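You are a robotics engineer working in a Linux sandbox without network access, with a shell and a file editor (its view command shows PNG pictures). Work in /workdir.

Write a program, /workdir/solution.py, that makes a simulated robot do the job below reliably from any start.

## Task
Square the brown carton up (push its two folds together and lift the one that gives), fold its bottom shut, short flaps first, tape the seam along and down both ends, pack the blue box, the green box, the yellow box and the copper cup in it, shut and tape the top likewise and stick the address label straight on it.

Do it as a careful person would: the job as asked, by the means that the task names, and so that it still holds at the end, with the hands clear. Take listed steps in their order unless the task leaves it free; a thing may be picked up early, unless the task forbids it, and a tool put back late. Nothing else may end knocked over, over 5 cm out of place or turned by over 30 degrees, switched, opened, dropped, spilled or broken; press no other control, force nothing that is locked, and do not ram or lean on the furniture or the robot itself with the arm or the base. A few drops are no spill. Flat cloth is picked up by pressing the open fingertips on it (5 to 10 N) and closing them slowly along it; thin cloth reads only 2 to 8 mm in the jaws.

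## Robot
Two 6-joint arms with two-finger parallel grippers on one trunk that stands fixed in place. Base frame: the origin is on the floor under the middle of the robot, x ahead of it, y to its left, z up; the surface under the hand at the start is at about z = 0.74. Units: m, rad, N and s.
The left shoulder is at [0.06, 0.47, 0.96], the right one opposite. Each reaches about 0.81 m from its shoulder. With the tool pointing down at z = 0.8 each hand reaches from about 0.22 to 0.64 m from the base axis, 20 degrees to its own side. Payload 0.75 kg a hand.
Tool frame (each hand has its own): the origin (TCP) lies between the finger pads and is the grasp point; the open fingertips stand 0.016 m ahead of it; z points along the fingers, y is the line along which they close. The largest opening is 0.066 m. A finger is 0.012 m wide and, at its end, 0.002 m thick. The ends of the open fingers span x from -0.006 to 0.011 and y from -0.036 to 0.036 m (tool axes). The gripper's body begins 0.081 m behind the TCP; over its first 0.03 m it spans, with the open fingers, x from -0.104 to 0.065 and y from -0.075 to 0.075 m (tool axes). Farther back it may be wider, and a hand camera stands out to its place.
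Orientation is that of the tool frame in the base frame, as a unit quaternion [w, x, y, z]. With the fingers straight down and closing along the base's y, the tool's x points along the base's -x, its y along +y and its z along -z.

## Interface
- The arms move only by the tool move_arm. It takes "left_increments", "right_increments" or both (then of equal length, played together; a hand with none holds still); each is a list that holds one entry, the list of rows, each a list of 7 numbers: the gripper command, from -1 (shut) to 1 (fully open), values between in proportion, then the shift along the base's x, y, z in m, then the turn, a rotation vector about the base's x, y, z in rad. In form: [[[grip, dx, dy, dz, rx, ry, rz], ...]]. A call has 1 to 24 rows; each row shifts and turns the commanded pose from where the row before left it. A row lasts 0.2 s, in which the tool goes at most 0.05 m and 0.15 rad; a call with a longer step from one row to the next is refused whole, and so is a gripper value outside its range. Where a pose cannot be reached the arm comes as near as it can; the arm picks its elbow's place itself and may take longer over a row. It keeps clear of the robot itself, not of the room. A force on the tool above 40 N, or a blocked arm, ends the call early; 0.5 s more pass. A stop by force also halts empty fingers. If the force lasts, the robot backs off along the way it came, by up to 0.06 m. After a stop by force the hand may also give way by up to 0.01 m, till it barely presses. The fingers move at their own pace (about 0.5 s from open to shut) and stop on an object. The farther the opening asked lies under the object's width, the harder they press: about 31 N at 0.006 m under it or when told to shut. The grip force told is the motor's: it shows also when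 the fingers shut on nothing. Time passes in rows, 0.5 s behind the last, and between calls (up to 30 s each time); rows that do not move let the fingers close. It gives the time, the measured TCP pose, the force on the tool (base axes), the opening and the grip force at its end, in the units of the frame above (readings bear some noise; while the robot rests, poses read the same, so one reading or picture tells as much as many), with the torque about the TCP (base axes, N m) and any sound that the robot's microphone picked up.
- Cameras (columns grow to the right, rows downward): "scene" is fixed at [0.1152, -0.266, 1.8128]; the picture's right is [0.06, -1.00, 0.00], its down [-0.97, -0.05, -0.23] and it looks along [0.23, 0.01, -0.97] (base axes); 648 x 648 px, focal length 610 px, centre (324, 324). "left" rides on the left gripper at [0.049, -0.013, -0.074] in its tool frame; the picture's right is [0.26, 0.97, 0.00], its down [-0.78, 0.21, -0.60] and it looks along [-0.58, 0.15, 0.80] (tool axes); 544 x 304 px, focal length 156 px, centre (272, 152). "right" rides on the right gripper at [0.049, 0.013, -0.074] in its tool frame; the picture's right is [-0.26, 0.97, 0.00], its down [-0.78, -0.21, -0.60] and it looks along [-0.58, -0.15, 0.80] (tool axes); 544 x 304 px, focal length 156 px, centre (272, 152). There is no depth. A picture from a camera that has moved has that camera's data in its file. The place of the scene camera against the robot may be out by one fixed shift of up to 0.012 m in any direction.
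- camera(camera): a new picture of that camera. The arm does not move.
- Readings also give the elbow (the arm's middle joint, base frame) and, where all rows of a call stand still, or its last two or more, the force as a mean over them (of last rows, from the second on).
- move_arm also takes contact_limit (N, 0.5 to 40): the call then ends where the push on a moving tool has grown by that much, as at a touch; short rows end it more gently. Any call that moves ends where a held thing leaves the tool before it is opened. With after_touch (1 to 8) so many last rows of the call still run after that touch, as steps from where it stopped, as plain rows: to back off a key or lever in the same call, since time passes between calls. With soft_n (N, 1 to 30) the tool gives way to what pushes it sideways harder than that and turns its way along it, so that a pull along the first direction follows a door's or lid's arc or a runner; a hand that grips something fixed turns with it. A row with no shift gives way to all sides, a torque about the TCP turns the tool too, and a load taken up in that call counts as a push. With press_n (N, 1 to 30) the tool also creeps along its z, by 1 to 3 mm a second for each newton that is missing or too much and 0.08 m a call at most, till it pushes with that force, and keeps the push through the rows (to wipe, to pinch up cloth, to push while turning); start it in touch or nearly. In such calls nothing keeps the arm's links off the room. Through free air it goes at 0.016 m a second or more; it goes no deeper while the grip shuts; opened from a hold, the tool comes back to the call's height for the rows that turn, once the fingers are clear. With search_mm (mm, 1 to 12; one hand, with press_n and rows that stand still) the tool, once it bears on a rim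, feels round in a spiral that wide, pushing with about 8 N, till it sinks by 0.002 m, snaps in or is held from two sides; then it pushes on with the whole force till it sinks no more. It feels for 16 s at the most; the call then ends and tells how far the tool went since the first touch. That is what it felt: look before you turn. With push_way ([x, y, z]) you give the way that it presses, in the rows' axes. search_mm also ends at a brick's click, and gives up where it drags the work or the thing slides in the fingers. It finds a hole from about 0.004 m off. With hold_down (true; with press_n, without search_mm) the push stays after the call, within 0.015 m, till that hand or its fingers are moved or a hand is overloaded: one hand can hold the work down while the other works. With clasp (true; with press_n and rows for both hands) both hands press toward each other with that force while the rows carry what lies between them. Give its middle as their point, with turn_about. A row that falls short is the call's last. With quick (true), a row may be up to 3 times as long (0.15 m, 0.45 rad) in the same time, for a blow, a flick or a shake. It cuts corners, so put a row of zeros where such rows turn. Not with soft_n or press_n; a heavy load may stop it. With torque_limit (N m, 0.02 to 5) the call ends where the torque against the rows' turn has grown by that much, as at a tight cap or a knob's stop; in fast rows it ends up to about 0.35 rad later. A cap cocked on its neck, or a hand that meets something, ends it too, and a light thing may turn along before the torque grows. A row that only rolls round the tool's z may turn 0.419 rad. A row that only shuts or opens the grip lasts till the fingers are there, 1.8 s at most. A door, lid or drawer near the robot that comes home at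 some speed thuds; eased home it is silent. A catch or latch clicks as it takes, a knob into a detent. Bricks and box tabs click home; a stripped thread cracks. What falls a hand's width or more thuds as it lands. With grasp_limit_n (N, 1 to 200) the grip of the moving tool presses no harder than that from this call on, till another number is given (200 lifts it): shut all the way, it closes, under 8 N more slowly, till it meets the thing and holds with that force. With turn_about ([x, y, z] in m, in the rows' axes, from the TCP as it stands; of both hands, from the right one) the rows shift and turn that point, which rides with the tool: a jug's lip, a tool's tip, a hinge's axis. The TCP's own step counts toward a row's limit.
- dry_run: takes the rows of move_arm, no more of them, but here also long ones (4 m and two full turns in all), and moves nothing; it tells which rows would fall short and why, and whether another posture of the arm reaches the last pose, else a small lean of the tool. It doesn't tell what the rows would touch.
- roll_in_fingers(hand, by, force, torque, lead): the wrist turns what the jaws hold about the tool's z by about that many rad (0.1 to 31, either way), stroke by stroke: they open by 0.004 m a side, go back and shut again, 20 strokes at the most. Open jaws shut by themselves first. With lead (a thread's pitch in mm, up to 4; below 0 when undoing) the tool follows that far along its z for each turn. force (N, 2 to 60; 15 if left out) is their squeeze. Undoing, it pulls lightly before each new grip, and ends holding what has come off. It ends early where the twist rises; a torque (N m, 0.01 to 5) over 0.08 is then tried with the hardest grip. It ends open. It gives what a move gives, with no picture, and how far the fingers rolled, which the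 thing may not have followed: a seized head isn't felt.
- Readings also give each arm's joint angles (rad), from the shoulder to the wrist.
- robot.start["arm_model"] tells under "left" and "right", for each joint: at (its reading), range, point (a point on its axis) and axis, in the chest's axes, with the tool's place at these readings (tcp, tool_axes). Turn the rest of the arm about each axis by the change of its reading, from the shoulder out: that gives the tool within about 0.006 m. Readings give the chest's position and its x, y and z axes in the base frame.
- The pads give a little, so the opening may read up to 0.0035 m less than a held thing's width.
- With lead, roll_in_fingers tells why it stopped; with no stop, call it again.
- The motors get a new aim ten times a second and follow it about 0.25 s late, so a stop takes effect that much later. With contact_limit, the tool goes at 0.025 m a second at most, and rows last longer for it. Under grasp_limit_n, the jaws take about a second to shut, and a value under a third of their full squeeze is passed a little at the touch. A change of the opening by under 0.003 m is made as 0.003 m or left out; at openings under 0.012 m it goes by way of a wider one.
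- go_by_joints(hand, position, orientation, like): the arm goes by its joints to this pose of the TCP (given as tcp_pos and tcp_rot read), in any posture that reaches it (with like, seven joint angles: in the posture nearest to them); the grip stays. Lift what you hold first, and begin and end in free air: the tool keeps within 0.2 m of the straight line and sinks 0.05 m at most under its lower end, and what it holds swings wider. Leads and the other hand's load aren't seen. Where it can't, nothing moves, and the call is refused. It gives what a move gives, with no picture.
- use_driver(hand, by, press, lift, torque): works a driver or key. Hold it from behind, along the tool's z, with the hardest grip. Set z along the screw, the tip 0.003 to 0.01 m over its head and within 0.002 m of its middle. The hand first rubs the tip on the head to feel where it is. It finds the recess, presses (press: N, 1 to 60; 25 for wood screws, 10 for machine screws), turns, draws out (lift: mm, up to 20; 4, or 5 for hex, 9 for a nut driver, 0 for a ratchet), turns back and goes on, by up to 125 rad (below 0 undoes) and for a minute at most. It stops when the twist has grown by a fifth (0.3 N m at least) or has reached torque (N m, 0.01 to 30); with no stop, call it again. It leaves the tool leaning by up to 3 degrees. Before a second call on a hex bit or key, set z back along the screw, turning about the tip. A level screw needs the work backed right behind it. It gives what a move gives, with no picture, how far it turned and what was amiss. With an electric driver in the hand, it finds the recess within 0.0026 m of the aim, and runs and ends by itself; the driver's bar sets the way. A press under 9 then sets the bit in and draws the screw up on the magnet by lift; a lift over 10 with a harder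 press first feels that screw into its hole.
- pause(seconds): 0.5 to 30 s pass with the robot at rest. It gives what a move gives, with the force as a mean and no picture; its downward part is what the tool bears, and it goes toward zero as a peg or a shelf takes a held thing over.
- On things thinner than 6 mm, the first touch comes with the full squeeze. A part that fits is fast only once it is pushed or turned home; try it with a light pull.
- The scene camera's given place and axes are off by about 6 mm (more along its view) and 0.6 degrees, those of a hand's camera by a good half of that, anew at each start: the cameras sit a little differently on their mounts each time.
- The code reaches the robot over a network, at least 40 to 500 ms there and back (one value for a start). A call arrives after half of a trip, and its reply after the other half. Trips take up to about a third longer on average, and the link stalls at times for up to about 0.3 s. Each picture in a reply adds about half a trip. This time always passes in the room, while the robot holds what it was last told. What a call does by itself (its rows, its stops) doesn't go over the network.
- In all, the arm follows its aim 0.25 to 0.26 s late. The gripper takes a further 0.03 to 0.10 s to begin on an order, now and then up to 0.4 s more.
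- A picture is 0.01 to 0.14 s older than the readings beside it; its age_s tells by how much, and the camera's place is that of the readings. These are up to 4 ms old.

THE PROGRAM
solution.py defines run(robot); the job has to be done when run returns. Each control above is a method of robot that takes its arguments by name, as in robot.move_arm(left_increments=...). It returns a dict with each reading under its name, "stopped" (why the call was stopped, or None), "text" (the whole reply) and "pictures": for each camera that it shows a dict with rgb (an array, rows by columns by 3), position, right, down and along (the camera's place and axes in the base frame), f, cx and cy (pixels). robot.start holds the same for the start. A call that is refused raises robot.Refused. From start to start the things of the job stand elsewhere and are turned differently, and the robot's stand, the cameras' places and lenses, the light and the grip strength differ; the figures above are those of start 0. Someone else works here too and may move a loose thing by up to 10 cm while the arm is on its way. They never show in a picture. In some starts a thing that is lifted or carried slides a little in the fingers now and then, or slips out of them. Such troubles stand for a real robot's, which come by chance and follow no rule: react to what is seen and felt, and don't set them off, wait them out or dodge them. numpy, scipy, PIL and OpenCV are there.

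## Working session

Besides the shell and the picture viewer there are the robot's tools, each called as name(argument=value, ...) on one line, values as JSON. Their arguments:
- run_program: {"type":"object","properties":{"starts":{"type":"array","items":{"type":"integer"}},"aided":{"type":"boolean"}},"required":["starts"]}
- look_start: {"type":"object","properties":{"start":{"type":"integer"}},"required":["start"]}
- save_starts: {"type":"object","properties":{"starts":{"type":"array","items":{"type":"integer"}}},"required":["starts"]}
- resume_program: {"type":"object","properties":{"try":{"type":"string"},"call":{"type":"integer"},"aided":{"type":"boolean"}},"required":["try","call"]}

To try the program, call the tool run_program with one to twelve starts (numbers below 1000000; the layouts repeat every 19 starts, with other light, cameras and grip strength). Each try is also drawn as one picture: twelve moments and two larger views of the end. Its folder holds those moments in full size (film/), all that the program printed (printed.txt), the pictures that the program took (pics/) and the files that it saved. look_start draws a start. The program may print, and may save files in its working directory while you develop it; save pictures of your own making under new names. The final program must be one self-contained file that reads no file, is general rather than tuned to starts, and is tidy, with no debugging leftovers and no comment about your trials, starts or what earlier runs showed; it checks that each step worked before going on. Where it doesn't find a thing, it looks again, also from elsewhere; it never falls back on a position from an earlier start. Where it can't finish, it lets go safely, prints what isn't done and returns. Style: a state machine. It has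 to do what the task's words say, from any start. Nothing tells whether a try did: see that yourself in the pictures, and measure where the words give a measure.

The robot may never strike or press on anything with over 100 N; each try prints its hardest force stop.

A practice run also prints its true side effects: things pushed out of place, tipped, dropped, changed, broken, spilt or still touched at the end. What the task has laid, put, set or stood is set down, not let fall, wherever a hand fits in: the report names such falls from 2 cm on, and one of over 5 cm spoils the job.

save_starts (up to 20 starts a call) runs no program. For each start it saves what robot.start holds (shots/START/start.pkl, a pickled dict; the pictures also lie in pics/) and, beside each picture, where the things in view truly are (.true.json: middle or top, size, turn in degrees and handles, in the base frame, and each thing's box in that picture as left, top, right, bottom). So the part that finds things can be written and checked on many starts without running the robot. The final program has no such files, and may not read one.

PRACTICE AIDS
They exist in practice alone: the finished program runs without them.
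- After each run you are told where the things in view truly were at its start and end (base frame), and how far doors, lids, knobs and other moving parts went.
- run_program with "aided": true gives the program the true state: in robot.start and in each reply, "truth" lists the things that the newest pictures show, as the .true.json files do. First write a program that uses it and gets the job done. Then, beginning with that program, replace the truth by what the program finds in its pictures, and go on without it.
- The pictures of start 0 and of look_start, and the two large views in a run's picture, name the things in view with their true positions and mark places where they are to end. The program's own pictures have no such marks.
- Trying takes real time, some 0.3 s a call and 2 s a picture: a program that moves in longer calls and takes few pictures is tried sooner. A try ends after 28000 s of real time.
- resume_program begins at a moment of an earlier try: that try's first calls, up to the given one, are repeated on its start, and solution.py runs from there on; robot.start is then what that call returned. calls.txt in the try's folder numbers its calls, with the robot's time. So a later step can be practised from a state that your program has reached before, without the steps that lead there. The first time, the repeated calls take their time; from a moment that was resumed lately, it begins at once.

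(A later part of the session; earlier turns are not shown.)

View /workdir/view/a.png

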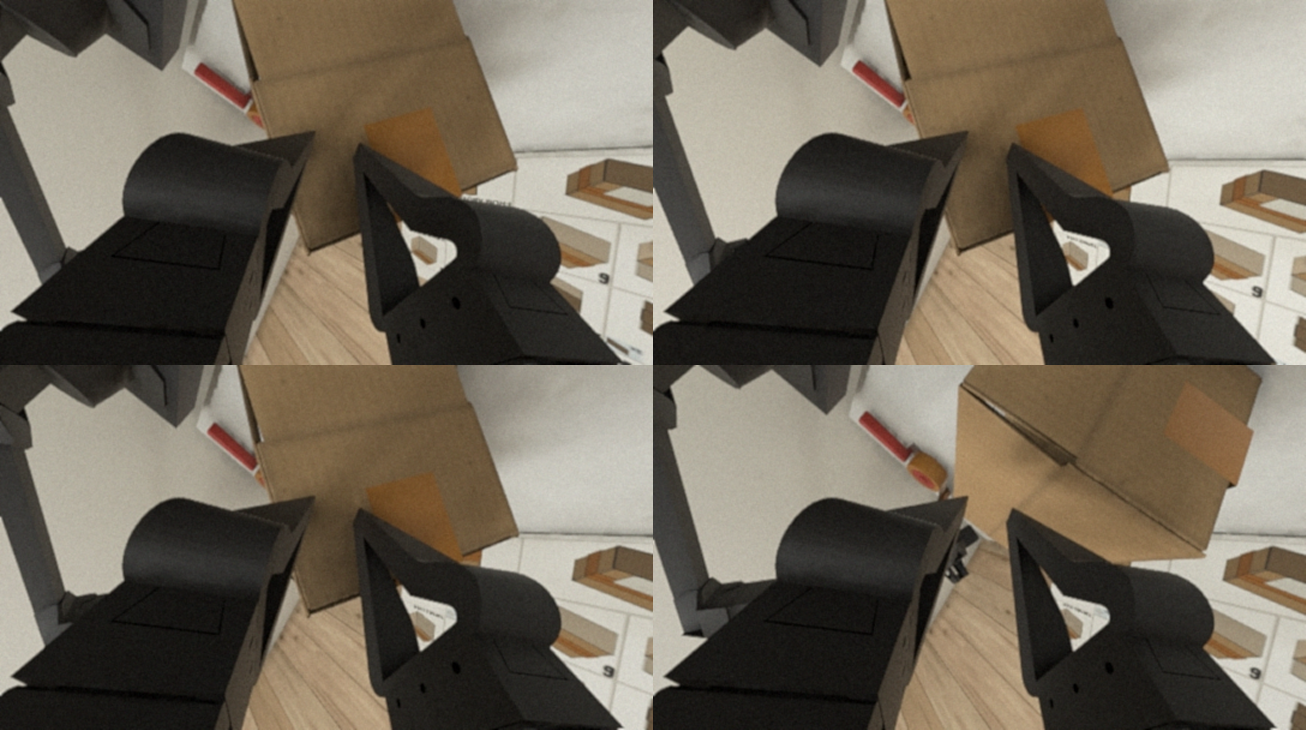

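```bash
cd /workdir; wc -l src/*.py dev/*.py
```

```text
    8 src/00_head.py
  123 src/10_geometry.py
  170 src/20_arm.py
  141 src/30_body.py
   38 src/40_things.py
   77 src/60_clasp.py
   24 dev/cal1.py
   30 dev/cal2.py
   13 dev/fitj.py
   55 dev/h.py
  567 dev/job.py
   34 dev/kin.py
  339 dev/lib.py
   16 dev/t.py
   34 dev/vis.py
 1669 total
```

```bash
cd /workdir; cat src/00_head.py src/10_geometry.py src/20_arm.py
```

```text
"""Sets up a flat carton, tapes its bottom, packs it, tapes its top and labels it."""
import itertools
import math
import re

import cv2
import numpy as np
from scipy.spatial.transform import Rotation
# ---------------------------------------------------------------- geometry

X, Y, Z = np.eye(3)
TABLE = 0.74
rad, deg = np.radians, np.degrees


def vec(*values):
    return np.array(values, float)


def unit(v):
    return v / np.linalg.norm(v, axis=-1, keepdims=True)


def flat(v):
    return v * vec(1, 1, 0)


def heading(angle):
    return vec(math.cos(angle), math.sin(angle), 0)


def bearing(v):
    return math.atan2(v[1], v[0])


def wrap(angle, period=2 * math.pi):
    return (angle + period / 2) % period - period / 2


def turn(rotvec):
    return Rotation.from_rotvec(rotvec).as_matrix()


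def turn_of(R):
    return Rotation.from_matrix(R).as_rotvec()


def pose(p=(0, 0, 0), R=np.eye(3)):
    T = np.eye(4)
    T[:3, :3], T[:3, 3] = R, p
    return T


def planar(x, y, yaw, z=TABLE):
    return pose((x, y, z), turn(Z * yaw))


def moved(T, shift):
    return pose(T[:3, 3] + shift, T[:3, :3])


def swung(T, point, rotvec):
    """The pose T turned about a point."""
    R = turn(rotvec)
    return pose(point + R @ (T[:3, 3] - point), R @ T[:3, :3])


def apply(T, points):
    return np.asarray(points) @ T[:3, :3].T + T[:3, 3]


def axes(z, x=None, y=None):
    """Orientation with this z axis and its x (or y) axis as near as can be to the given one."""
    z = unit(z)
    x = unit(np.cross(y, z) if x is None else x - z * (x @ z))
    return np.column_stack([x, np.cross(z, x), z])


def leaning(direction, tilt):
    """Tool that points down and, by tilt, along a level direction, its fingers closing level."""
    s, c = math.sin(tilt), math.cos(tilt)
    return axes(direction * s - Z * c, x=-direction * c - Z * s)


def tips_at(point, R):
    """Tool pose that has the middle between its fingertips at the point."""
    return pose(point - R @ FINGERTIP, R)


def between(A, B, count):
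    """count poses in even steps from A (left out) to B."""
    part = np.arange(1, count + 1)[:, None] / count
    out = np.tile(np.eye(4), (count, 1, 1))
    out[:, :3, :3] = turn(part * turn_of(B[:3, :3] @ A[:3, :3].T)) @ A[:3, :3]
    out[:, :3, 3] = A[:3, 3] + part * (B[:3, 3] - A[:3, 3])
    return out


def steps(A, B, pace, spin):
    """How many steps of at most pace (m) and spin (rad) lead from A to B."""
    shift = np.linalg.norm(B[:3, 3] - A[:3, 3])
    angle = math.acos(np.clip((np.sum(A[:3, :3] * B[:3, :3]) - 1) / 2, -1, 1))
    return max(1, math.ceil(max(shift / pace, angle / spin) - 1e-6))


def densify(path, pace=0.025, spin=0.15):
    return np.concatenate([[path[0]]] + [between(A, B, steps(A, B, pace, spin)) for A, B in zip(path, path[1:])])


class Solids:
    """Boxes, each a (pose, half sizes), that distances are measured to."""

    def __init__(self, boxes):
        self.boxes = list(boxes)
        self.poses = np.array([T for T, _ in self.boxes]).reshape(-1, 4, 4)
        self.halves = np.array([half for _, half in self.boxes], float).reshape(-1, 3)

    def __add__(self, boxes):
        return Solids(self.boxes + list(boxes))

    def distance(self, points):
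        nearest = np.full(points.shape[:-1], 1.0)
        for T, half in zip(self.poses, self.halves):
            out = np.abs((points - T[:3, 3]) @ T[:3, :3]) - half
            gap = np.sqrt((np.maximum(out, 0) ** 2).sum(-1)) + np.minimum(out.max(-1), 0)
            nearest = np.minimum(nearest, gap)
        return nearest


def placed(T, boxes):
    return [(T @ B, half) for B, half in boxes]
# ---------------------------------------------------------------- arms

SIDES = ("left", "right")
FINGERTIP = vec(0.003, 0, 0.016)
FULL_OPENING = 0.066
JOINT_LOW = vec(-3.054, -1.815, 0.035, -3.054, -1.8326, -3.054)
JOINT_HIGH = vec(3.054, 1.2217, 3.1067, 3.054, 2.199, 3.054)
ELBOW, FOREARM, HAND_LENGTH = vec(0.0596, 0, 0.3), 0.3, 0.2
UPPER_ARM, ELBOW_SET = math.hypot(ELBOW[0], ELBOW[2]), math.atan2(ELBOW[0], ELBOW[2])

# The hand as balls (x, y, z, radius) in the tool frame; a finger's y counts from its pad.
FINGER_BALLS = np.array([
    (0, .002, .013, .003), (.007, .002, .013, .003), (-.002, .005, 0, .005), (.009, .005, 0, .005),
    (-.008, .011, -.02, .008), (.012, .011, -.02, .008), (-.014, .017, -.045, .011), (.017, .017, -.045, .011),
    (-.009, .017, -.065, .011), (.009, .017, -.065, .011)])
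BODY_BALLS = np.array(
    [(x, y, -.086, .013) for x in (-.009, .009) for y in (-.064, -.042, -.02, 0, .02, .042, .064)]
    + [(.025, y, -.097, .006) for y in (-.07, -.035, .035, .07)]
    + [(-.1, y, -.111, .014) for y in (-.01, .01)] + [(-.079, y, -.122, .015) for y in (-.01, .01)]
    + [(-.012, 0, -.115, .026), (-.05, 0, -.124, .014), (0, 0, -.15, .033), (0, 0, -.19, .035)])
FINGER_COUNT = 2 * len(FINGER_BALLS)


def about(axis, angles):
    """Rotations about the y (1) or z (2) axis."""
    R = np.zeros(np.shape(angles) + (3, 3))
    i, j = (axis + 1) % 3, (axis + 2) % 3
    R[..., axis, axis] = 1
    R[..., i, i] = R[..., j, j] = np.cos(angles)
    R[..., j, i] = np.sin(angles)
    R[..., i, j] = -np.sin(angles)
    return R


class Arm:
    """Kinematics, shape and command state of one arm. Poses are true ones: read ones plus the joint offsets."""

    def __init__(self, side):
        self.side = side
        self.sign = 1 if side == "right" else -1
        self.shoulder = vec(0.06, -0.47 * self.sign, 0.96)
        self.offsets = np.zeros(6)
        self.opening = FULL_OPENING
        self.load = np.zeros((0, 4))
        self.read_joints = self.read_pose = self.told = self.aim = None
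        self.lead = np.zeros(6)
        self.width = self.force = self.moment = None

    def chain(self, q):
        """Tool pose and elbow for joint angles (..., 6)."""
        q = np.asarray(q)
        upper = about(2, self.sign * q[..., 0]) @ about(1, q[..., 1])
        fore = upper @ about(1, q[..., 2])
        elbow = self.shoulder + upper @ ELBOW
        T = np.zeros(q.shape[:-1] + (4, 4))
        T[..., :3, :3] = fore @ about(2, self.sign * q[..., 3]) @ about(1, q[..., 4]) @ about(2, self.sign * q[..., 5])
        T[..., :3, 3] = elbow + FOREARM * fore[..., 2] + HAND_LENGTH * T[..., :3, 2]
        T[..., 3, 3] = 1
        return T, elbow

    def forward(self, q):
        return self.chain(q)[0]

    def inverse(self, T, flipped):
        """Joint angles for poses (..., 4, 4) with the wrist bent one way or the other, and the reach to spare."""
        wrist = T[..., :3, 3] - HAND_LENGTH * T[..., :3, 2] - self.shoulder
        reach = np.linalg.norm(wrist, axis=-1)
        bend = np.arccos(np.clip((reach ** 2 - UPPER_ARM ** 2 - FOREARM ** 2) / (2 * UPPER_ARM * FOREARM), -1, 1))
        swing = np.arctan2(wrist[..., 1], wrist[..., 0])
        pitch = (np.arctan2(np.hypot(wrist[..., 0], wrist[..., 1]), wrist[..., 2]) - ELBOW_SET
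                 - np.arctan2(FOREARM * np.sin(bend), UPPER_ARM + FOREARM * np.cos(bend)))
        M = np.swapaxes(about(2, swing) @ about(1, pitch + bend + ELBOW_SET), -1, -2) @ T[..., :3, :3]
        s = -1 if flipped else 1
        q = np.stack([self.sign * swing, pitch, bend + ELBOW_SET,
                      self.sign * np.arctan2(s * M[..., 1, 2], s * M[..., 0, 2]),
                      s * np.arccos(np.clip(M[..., 2, 2], -1, 1)),
                      self.sign * np.arctan2(s * M[..., 2, 1], -s * M[..., 2, 0])], -1)
        return q, UPPER_ARM + FOREARM - reach

    def follow(self, poses, flipped):
        """Joint paths for pose paths (..., n, 4, 4), and how much room (rad) each keeps to the arm's limits."""
        q, spare = self.inverse(poses, flipped)
        q = np.unwrap(q, axis=-2)
        read = q - self.offsets
        room = np.minimum(np.minimum(read - JOINT_LOW, JOINT_HIGH - read).min(-1), np.abs(read[..., 4]) - 0.15)
        return q, np.minimum(room, (spare - 0.012) * 10).min(-1)

    @property
    def joints(self):
        return self.read_joints + self.offsets

    @property
    def flipped(self):
        return self.read_joints[4] < 0

    @property
    def pose(self):
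        return self.forward(self.joints) @ np.linalg.inv(self.forward(self.read_joints)) @ self.read_pose

    @property
    def tip(self):
        return apply(self.pose, FINGERTIP)

    def as_read(self, poses):
        """The poses to tell the robot so that the tool truly gets to these."""
        q, _ = self.inverse(poses, self.flipped)
        return self.forward(q - self.offsets) @ np.linalg.inv(self.forward(q)) @ poses

    def hand_balls(self, opening=None):
        half = (self.opening if opening is None else opening) / 2
        finger = FINGER_BALLS + vec(0, half, 0, 0)
        camera = [(.052, .013 * self.sign, -.082, .013), (.032, .008 * self.sign, -.085, .006)]
        return np.vstack([finger, finger * vec(1, -1, 1, 1), BODY_BALLS, camera, self.load])

    def balls(self, q, opening=None):
        """Centres (..., n, 3) and radii (n) of the balls that make up hand, load and links; the fingers come first."""
        T, elbow = self.chain(q)
        hand = self.hand_balls(opening)
        centres = hand[:, :3] @ np.swapaxes(T[..., :3, :3], -1, -2) + T[..., None, :3, 3]
        wrist = T[..., :3, 3] - HAND_LENGTH * T[..., :3, 2]
        links = [wrist + (elbow - wrist) * part for part in np.linspace(0.1, 1, 7)]
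        links += [elbow + (self.shoulder - elbow) * part for part in (0.25, 0.5)]
        radii = np.concatenate([hand[:, 3], np.linspace(0.036, 0.055, 7), [0.06, 0.06]])
        return np.concatenate([centres, np.stack(links, -2)], -2), radii

    def clearance(self, q, solids, opening=None, fingers=True):
        """Least distance between the arm at joint angles (..., 6) and the solids."""
        centres, radii = self.balls(q, opening)
        first = 0 if fingers else FINGER_COUNT
        return (solids.distance(centres[..., first:, :]) - radii[first:]).min(-1)

    def boxes(self, q=None):
        """Boxes round the hand and its links, for the other arm to keep clear of."""
        T, elbow = self.chain(self.joints if q is None else q)
        wrist = T[:3, 3] - HAND_LENGTH * T[:3, 2]
        half = self.opening / 2
        parts = [(pose((.003, 0, -.003)), (.013, half + .012, .019)), (pose((0, 0, -.048)), (.027, half + .027, .027)),
                 (pose((.005, 0, -.086)), (.026, .075, .014)), (pose((.045, .013 * self.sign, -.082)), (.02, .012, .012)),
                 (pose((-.07, 0, -.117)), (.045, .022, .022)), (pose((0, 0, -.16)), (.033, .033, .06))]
        parts += [(pose(ball[:3]), ball[3] * np.ones(3)) for ball in self.load]
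        links = [(pose((a + b) / 2, axes(b - a, x=Z + 0.01 * X)), (.04, .05, np.linalg.norm(b - a) / 2 + .02))
                 for a, b in ((wrist, elbow), (elbow, self.shoulder))]
        return placed(T, parts) + links

    def route(self, goal, solids):
        """Joint waypoints from here to the goal that keep clear of the solids, or None."""
        start = self.joints
        ends = np.minimum(self.clearance(np.array([start, goal]), solids) - 0.002, 0.025)

        def free(a, b):
            q = np.linspace(a, b, 2 + int(np.abs(b - a).max() / 0.04))
            away = [np.linalg.norm(self.forward(q)[:, :3, 3] - self.forward(end)[:3, 3], axis=1) for end in (start, goal)]
            need = np.minimum(np.minimum(ends[0] + 0.15 * away[0], ends[1] + 0.15 * away[1]), 0.025)
            return (self.clearance(q, solids) >= need).all()

        def raised(q, height):
            return q - vec(0, height / 0.45, 0, 0, 0, 0)

        options = [[goal]] + [[raised(start, a), raised(goal, b), goal]
                              for a, b in ((.08, .08), (.2, .08), (.08, .2), (.2, .2), (.35, .35))]
        chance = np.random.default_rng(0)
        for _ in range(150):
            one, two = (raised(start + (goal - start) * part, chance.uniform(0, 0.3)) + chance.normal(0, 0.25, 6)
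                        for part in (chance.uniform(0, 0.4), chance.uniform(0.6, 1)))
            options.append([one, two, goal])
        for option in options:
            option = [np.clip(q, JOINT_LOW + 0.12, JOINT_HIGH - 0.12) for q in option[:-1]] + [goal]
            if all(free(a, b) for a, b in zip([start] + option, option)):
                return option
        return None
```

```bash
cd /workdir; cat src/30_body.py src/40_things.py src/60_clasp.py dev/h.py
```

```text
# ---------------------------------------------------------------- motion


class Setback(Exception):
    """A step did not go as planned; the state machine looks again and retries."""


class Body:
    """Moves the two arms and corrects for their sag by the readings."""

    def __init__(self, robot):
        self.robot = robot
        self.left, self.right = Arm("left"), Arm("right")
        self.arms = (self.left, self.right)
        self.heard = []
        self.note(robot.start)
        self.rebase(*self.arms)

    def note(self, reply):
        for arm in self.arms:
            if arm.side + "_tcp_pos" not in reply:
                continue
            w, x, y, z = reply[arm.side + "_tcp_rot"]
            arm.read_pose = pose(reply[arm.side + "_tcp_pos"], Rotation.from_quat([x, y, z, w]).as_matrix())
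            arm.read_joints = np.delete(np.array(reply[arm.side + "_joint angles"], float), 2)
            arm.width = reply[arm.side + "_grip_width"]
            arm.force = np.array(reply[arm.side + "_wrist_force"])
            arm.moment = np.array(reply[arm.side + "_moment"])
        for line in reply.get("text", "").splitlines():
            if line.startswith("heard"):
                self.heard += re.findall(r"\w+", line)[1:]

    def call(self, control, **arguments):
        reply = getattr(self.robot, control)(**arguments)
        self.note(reply)
        return reply

    def other(self, arm):
        return self.right if arm is self.left else self.left

    @staticmethod
    def rebase(*arms):
        """Take the measured pose as the one that was asked for."""
        for arm in arms:
            arm.told, arm.aim, arm.lead = arm.read_pose, arm.pose, np.zeros(6)

    @staticmethod
    def row(arm, shift=np.zeros(3), spin=np.zeros(3)):
        return [float(value) for value in (2 * arm.opening / FULL_OPENING - 1, *shift, *spin)]

    def play(self, tracks, **options):
        """Lead the arms through equally many poses each. False if the robot ended it early."""
        rows = {}
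        for arm, poses in tracks.items():
            told = arm.as_read(poses)
            told[:, :3, 3] += arm.lead[:3]
            told[:, :3, :3] = turn(arm.lead[3:]) @ told[:, :3, :3]
            before = np.concatenate([[arm.told], told[:-1]])
            rows[arm] = np.hstack([told[:, :3, 3] - before[:, :3, 3],
                                   turn_of(told[:, :3, :3] @ np.swapaxes(before[:, :3, :3], 1, 2))])
            arm.told, arm.aim = told[-1], poses[-1]
        parts = np.ceil(np.max([np.maximum(np.linalg.norm(r[:, :3], axis=1) / 0.048, np.linalg.norm(r[:, 3:], axis=1) / 0.145)
                                for r in rows.values()], 0) + 1e-9).astype(int)
        rows = {arm: np.repeat(r / parts[:, None], parts, 0) for arm, r in rows.items()}
        for first in range(0, parts.sum(), 24):
            reply = self.call("move_arm", **options, **{
                arm.side + "_increments": [[self.row(arm, r[:3], r[3:]) for r in all_rows[first:first + 24]]]
                for arm, all_rows in rows.items()})
            if reply["stopped"] or "out of reach" in reply["text"]:
                self.rebase(*tracks)
                return False
        return True

    def move(self, goals, pace=0.02, spin=0.1, fix=0, within=0.001, loose=None, **options):
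        """Move arms together through their waypoints, then correct them up to fix times, but not along loose."""
        paths = {arm: [arm.aim] + (list(goal) if isinstance(goal, list) else [goal]) for arm, goal in goals.items()}
        legs = range(len(next(iter(paths.values()))) - 1)
        counts = [max(steps(path[i], path[i + 1], pace, spin) for path in paths.values()) for i in legs]
        tracks = {arm: np.concatenate([between(path[i], path[i + 1], counts[i]) for i in legs])
                  for arm, path in paths.items()}
        if not self.play(tracks, **options):
            return False
        for _ in range(fix):
            off = []
            for arm in goals:
                shift, angle = arm.aim[:3, 3] - arm.pose[:3, 3], turn_of(arm.aim[:3, :3] @ arm.pose[:3, :3].T)
                if loose is not None:
                    shift -= loose * (shift @ loose)
                if np.linalg.norm(shift) > within or np.linalg.norm(angle) > 0.02:
                    arm.lead = arm.lead + np.r_[shift, angle * (np.linalg.norm(angle) > 0.012)]
                    arm.lead[:3] *= min(1, 0.045 / np.linalg.norm(arm.lead[:3]).clip(1e-9))
                    off.append(arm)
            if off and not self.play({arm: arm.aim[None] for arm in off}):
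                return False
        return True

    def go(self, goals, **options):
        """A move that has to run to its end."""
        if not self.move(goals, **options):
            raise Setback("a move was stopped")

    def shift(self, shifts, **options):
        return self.move({arm: moved(arm.aim, shift) for arm, shift in shifts.items()}, **options)

    def grip(self, arm, opening, **options):
        arm.opening = opening
        self.play({arm: np.tile(arm.aim, (3, 1, 1))}, **options)

    def press(self, arm, way, force, shift=np.zeros(3), wait=4, pace=0.003, **options):
        """Push along way with a steady force while the tool shifts."""
        count = round(np.linalg.norm(shift) / pace)
        rows = [self.row(arm)] * wait + [self.row(arm, shift / max(count, 1))] * count
        reply = self.call("move_arm", press_n=force, push_way=[float(value) for value in way],
                          **{arm.side + "_increments": [rows]}, **options)
        self.rebase(arm)
        return not reply["stopped"]

    def travel(self, arm, goal, solids):
        """Go through free air to the joint angles goal."""
        route = arm.route(goal, solids + self.other(arm).boxes())
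        if route is None:
            raise Setback(f"no free way for the {arm.side} arm")
        for a, b in zip([arm.joints] + route, route):
            tool = arm.forward(np.linspace(a, b, 9))[:, :3, 3]
            bow = np.linalg.norm(tool - np.linspace(tool[0], tool[-1], 9), axis=1).max()
            for q in np.linspace(a, b, 2 + int(math.sqrt(bow / 0.02)))[1:]:
                self.go_by_joints(arm, q)

    def go_by_joints(self, arm, q):
        read = q - arm.offsets
        T = arm.forward(read)
        try:
            reply = self.call("go_by_joints", hand=arm.side, position=T[:3, 3].tolist(),
                              orientation=np.roll(Rotation.from_matrix(T[:3, :3]).as_quat(), 1).tolist(),
                              like=np.insert(read, 2, 0).tolist())
        except self.robot.Refused as refusal:
            raise Setback(f"the {arm.side} arm refused a move: {refusal}")
        arm.told, arm.aim, arm.lead = T, arm.forward(q), np.zeros(6)
        if reply["stopped"]:
            self.rebase(arm)
            raise Setback(f"the {arm.side} arm was stopped on its way")
# ---------------------------------------------------------------- things

CARD, FLAP = 0.0034, 0.075
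HALF_LENGTH, HALF_WIDTH, HALF_HEIGHT = 0.1137, 0.0782, 0.05
BOTTOM, TOP = 1, -1
# Height of the carton's middle over the table when it lies on a long wall, stands on its top flaps, stands upright.
LYING, ON_FLAPS, UPRIGHT = HALF_WIDTH, 0.1265, 0.052
SHORT_HINGE, LONG_HINGE = vec(0.112, 0, 0.0475), vec(0, 0.0765, 0.0515)


class Carton:
    """The squared carton. Its frame has x along the seam and z towards the bottom."""

    def __init__(self, T):
        self.T = T
        self.short = {BOTTOM: 0.0, TOP: 0.0}
        self.long = {BOTTOM: 0.0, TOP: 0.0}

    def shape(self):
        """Body and flaps as boxes in the carton's frame."""
        boxes = [(pose(), (HALF_LENGTH, HALF_WIDTH, HALF_HEIGHT))]
        for end, side in itertools.product((BOTTOM, TOP), (1, -1)):
            for hinge, out, angle, half in ((SHORT_HINGE, X, self.short[end], 0.072), (LONG_HINGE, Y, self.long[end], 0.111)):
                along = Z * end * math.cos(angle) - out * side * math.sin(angle)
                middle = hinge * vec(side, side, end) + along * FLAP / 2
                boxes.append((pose(middle, axes(along, x=np.cross(Z, out))), (half, CARD / 2, FLAP / 2)))
        return boxes

    def boxes(self):
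        return placed(self.T, self.shape())


def corners(boxes):
    signs = np.array(list(itertools.product((1, -1), repeat=3)))
    return np.concatenate([apply(T, signs * half) for T, half in boxes])


FURNITURE = [(pose((0.5, 0, TABLE - 0.1)), (0.6, 1.2, 0.1)), (pose((-0.12, 0, 0.733)), (0.3, 0.6, 0.1))]
# ---------------------------------------------------------------- carrying the carton between both hands

CLASP_OPENING, CLASP_SQUEEZE = 0.024, 0.009


def clasp_grips(end, up):
    """Tool poses in the carton's frame that put the fingertips on an end wall, near its edge that will be up; and their costs."""
    grips, costs = [], []
    for slant, round_, flip in itertools.product(rad([10, 20, 30, 40]), rad(np.arange(0, 360, 15)), (1, -1)):
        across = vec(0, math.cos(round_), math.sin(round_))
        R = axes(-end * X * math.cos(slant) + across * math.sin(slant), y=flip * np.cross(X, across))
        edge = vec(0.011 if R[0, 0] * end < 0 else -0.006, 0, 0.016)
        grips.append(pose(end * X * HALF_LENGTH + up * vec(0, 0.045, 0.024) - R @ edge, R))
        costs.append(0.6 * slant)
    return np.array(grips), np.array(costs)


def carton_path(carton, goal, hop=0.02):
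    """Poses of the carton from where it is, through the air, to the goal."""
    points = corners(carton.shape())
    path = np.concatenate([[carton.T], between(carton.T, goal, steps(carton.T, goal, 0.04, rad(15.1)))])
    for T in path:
        T[2, 3] += TABLE + hop - apply(T, points)[:, 2].min()
    return np.concatenate([[carton.T], path, [goal]])


def plan_clasp(arms, carton, goal, solids):
    """The carton's path and, for each arm, its end of the carton, grip and first joint angles; with a score."""
    path = carton_path(carton, goal)
    own = Solids(carton.shape())
    plan, worst = {}, 9
    for arm in arms:
        end = 1 if carton.T[1, 0] * arm.shoulder[1] > 0 else -1
        grips, costs = clasp_grips(end, goal[2, :3])
        apart = grips.copy()
        apart[:, 0, 3] += end * 0.025
        poses = np.concatenate([(path[0] @ apart)[:, None], path[None] @ grips[:, None], (goal @ apart)[:, None]], 1)
        hand = arm.hand_balls(CLASP_OPENING)
        hand = hand[hand[:, 2] < -0.03]
        best = (-9, None)
        for flipped in (False, True):
            q, room = arm.follow(poses, flipped)
            smooth = np.abs(np.diff(q, axis=1)).max((1, 2)) < 0.7
            merit = np.minimum(room / 0.3, 1) - costs
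            for i in sorted(np.flatnonzero((room > 0.1) & smooth), key=lambda i: -merit[i]):
                if merit[i] <= best[0]:
                    break
                gap = (own.distance(apply(grips[i], hand[:, :3])) - hand[:, 3]).min()
                if gap > 0.006:
                    gap = min(gap * 1.5, arm.clearance(q[i], solids, CLASP_OPENING).min())
                    score = min(room[i] / 0.3, gap / 0.018, 1) - costs[i]
                    if gap > 0.006 and score > best[0]:
                        best = (score, (end, grips[i], q[i, 0]))
        if best[1] is None:
            return -9, path, None
        plan[arm], worst = best[1], min(worst, best[0])
    return worst, path, plan


def clasp_and_carry(body, path, plan, solids, still_there):
    """Take the carton between the hands' fingertips, lead it along the path and let go."""

    def hands(T, gap):
        return {arm: T @ moved(grip, X * end * gap) for arm, (end, grip, _) in plan.items()}

    for arm, (_, _, q) in plan.items():
        body.grip(arm, CLASP_OPENING)
        body.travel(arm, q, solids)
    still_there()
    body.go(hands(path[0], 0.012), fix=1)
    body.go(hands(path[0], 0.003), pace=0.005, fix=1, within=0.0015)
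    body.go(hands(path[0], -CLASP_SQUEEZE), pace=0.005, fix=1, loose=path[0][:3, 0])
    for T in (moved(path[0], Z * 0.008), *path[1:-1], moved(path[-1], Z * 0.008)):
        body.go(hands(T, -CLASP_SQUEEZE), pace=0.01, fix=1, within=0.002, loose=T[:3, 0])
    body.move(hands(path[-1], -CLASP_SQUEEZE), pace=0.004, fix=1, within=0.002, loose=path[-1][:3, 0])
    body.move(hands(path[-1], 0.008), pace=0.005)
    body.move(hands(moved(path[-1], Z * 0.004), 0.025), pace=0.01, fix=1, within=0.004)
from job import *
import job as J, pickle, time
from PIL import Image
np.set_printoptions(precision=4,suppress=True,linewidth=200)
LOG=open('log.txt','w')
def log(*a): print(*a,file=LOG,flush=True)
def mm(v): return ','.join(f'{x*1000:.0f}' for x in np.ravel(v))
def ff(v): return ','.join(f'{x:.0f}' for x in v)
class Spy:
    def __init__(s,robot,n=0): s.r=robot; s.n=n; s.truth={}; s.start=robot.start; s.Refused=robot.Refused; s.take(robot.start)
    def take(s,r):
        for t in r.get('truth') or []: s.truth[t['name']]=t
    def __getattr__(s,name):
        def f(**k):
            s.n+=1; r=getattr(s.r,name)(**k); s.take(r); s.last=r
            if r.get('stopped') or 'out of reach' in r['text']: log('  !',s.n,name,(r.get('stopped') or '')[:90],[l[:170] for l in r['text'].split('\n') if 'out of reach' in l])
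            if 'heard' in r['text']: log('   ',s.n,[l for l in r['text'].split('\n') if 'heard' in l])
            return r
        return f
def shot(b,name=None,cam='scene'):
    b.robot.truth={k:v for k,v in b.robot.truth.items() if not k.startswith('brown')}
    r=b.call('camera',camera=cam); P=r['pictures'][cam]
    if name: Image.fromarray(P['rgb']).save(f'p_{name}.png'); pickle.dump(dict(P=P,truth=r.get('truth'),q={a.side:a.read_joints for a in b.arms},w={a.side:a.width for a in b.arms}),open(f'p_{name}.pkl','wb'))
    return P
def cent(b,tag=''):
    log(b.robot.n,tag,' '.join(f"{''.join(w[0] if w!='back' else 'k' for w in n.split()[2:]) or 'c'}({mm(t['centre'])})"+(f"={t['now']:.0f}" if 'now' in t else f"y{t['yaw']:.0f}t{t['tilt']}") for n,t in sorted(b.robot.truth.items()) if 'carton' in n and 'centre' in t))
def things(b,tag=''):
    log(b.robot.n,tag,' '.join(f"{n.split()[0]}({mm(t['centre'])})y{t['yaw']:.0f}t{t['tilt']}" for n,t in sorted(b.robot.truth.items()) if n.split()[0] in('blue','green','yellow','copper','address')))
def st(b,a,tag=''): log(b.robot.n,tag,a.side[0],'p',mm(a.pose[:3,3]),'e',mm(a.pose[:3,3]-a.aim[:3,3]),'lead',mm(a.lead[:3]),'F',ff(a.force),'w',mm([a.width]))
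def ck(b,name,**extra):
    r=b.robot; b.robot=None; pickle.dump((b,r.n,r.truth,extra),open(f'ck_{name}.pkl','wb')); b.robot=r; log('CK',name,r.n)
def load(robot,f):
    b,n,truth,extra=pickle.load(open('/workdir/runs/'+f,'rb')); b.robot=Spy(robot,n); b.robot.truth=truth; return b,extra
def tbox(b,*names):
    return [(planar(*t['centre'][:2],rad(t['yaw']),t['centre'][2]),np.array(t['size'])/2) for n,t in b.robot.truth.items() if n in names]
ITEMS=('blue box','green box','yellow box','copper cup')
def K(x,y,yaw,roll):
    z={0:ON_FLAPS,90:LYING,-90:LYING,180:UPRIGHT}[roll]
    return planar(x,y,rad(yaw),TABLE+z)@pose(R=turn(X*rad(roll)))
def true_carton(b,T):
    """shift/turn the expected pose T onto the truth (front wall or other walls)"""
    Tt=b.robot.truth; W={k:vec(*Tt['brown carton '+k+' wall']['centre']) for k in('left','right','back') if 'brown carton '+k+' wall' in Tt}
    if 'brown carton' in Tt: W['front']=vec(*Tt['brown carton']['centre']); yaw=rad(Tt['brown carton']['yaw'])
    else: yaw=bearing(W['right']-W['left'])
    T=planar(0,0,wrap(yaw-bearing(T[:3,0]),math.pi),0)@T; out=[]
    for k,c in W.items():
        offs=[s*T[:3,0]*.112 for s in(1,-1)] if k in('left','right') else [s*T[:3,1]*.0765 for s in(1,-1)]
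        out.append([c-o for o in offs])
    best=min(itertools.product(*out),key=lambda cs:np.std(cs,0).sum()); T[:3,3]=np.mean(best,0); return T
def trace(b,fn):
    """call fn after every Body.move"""
    m=Body.move
    def move(s,*a,**k):
        r=m(s,*a,**k); fn(); return r
    Body.move=move; return lambda:setattr(Body,'move',m)
```

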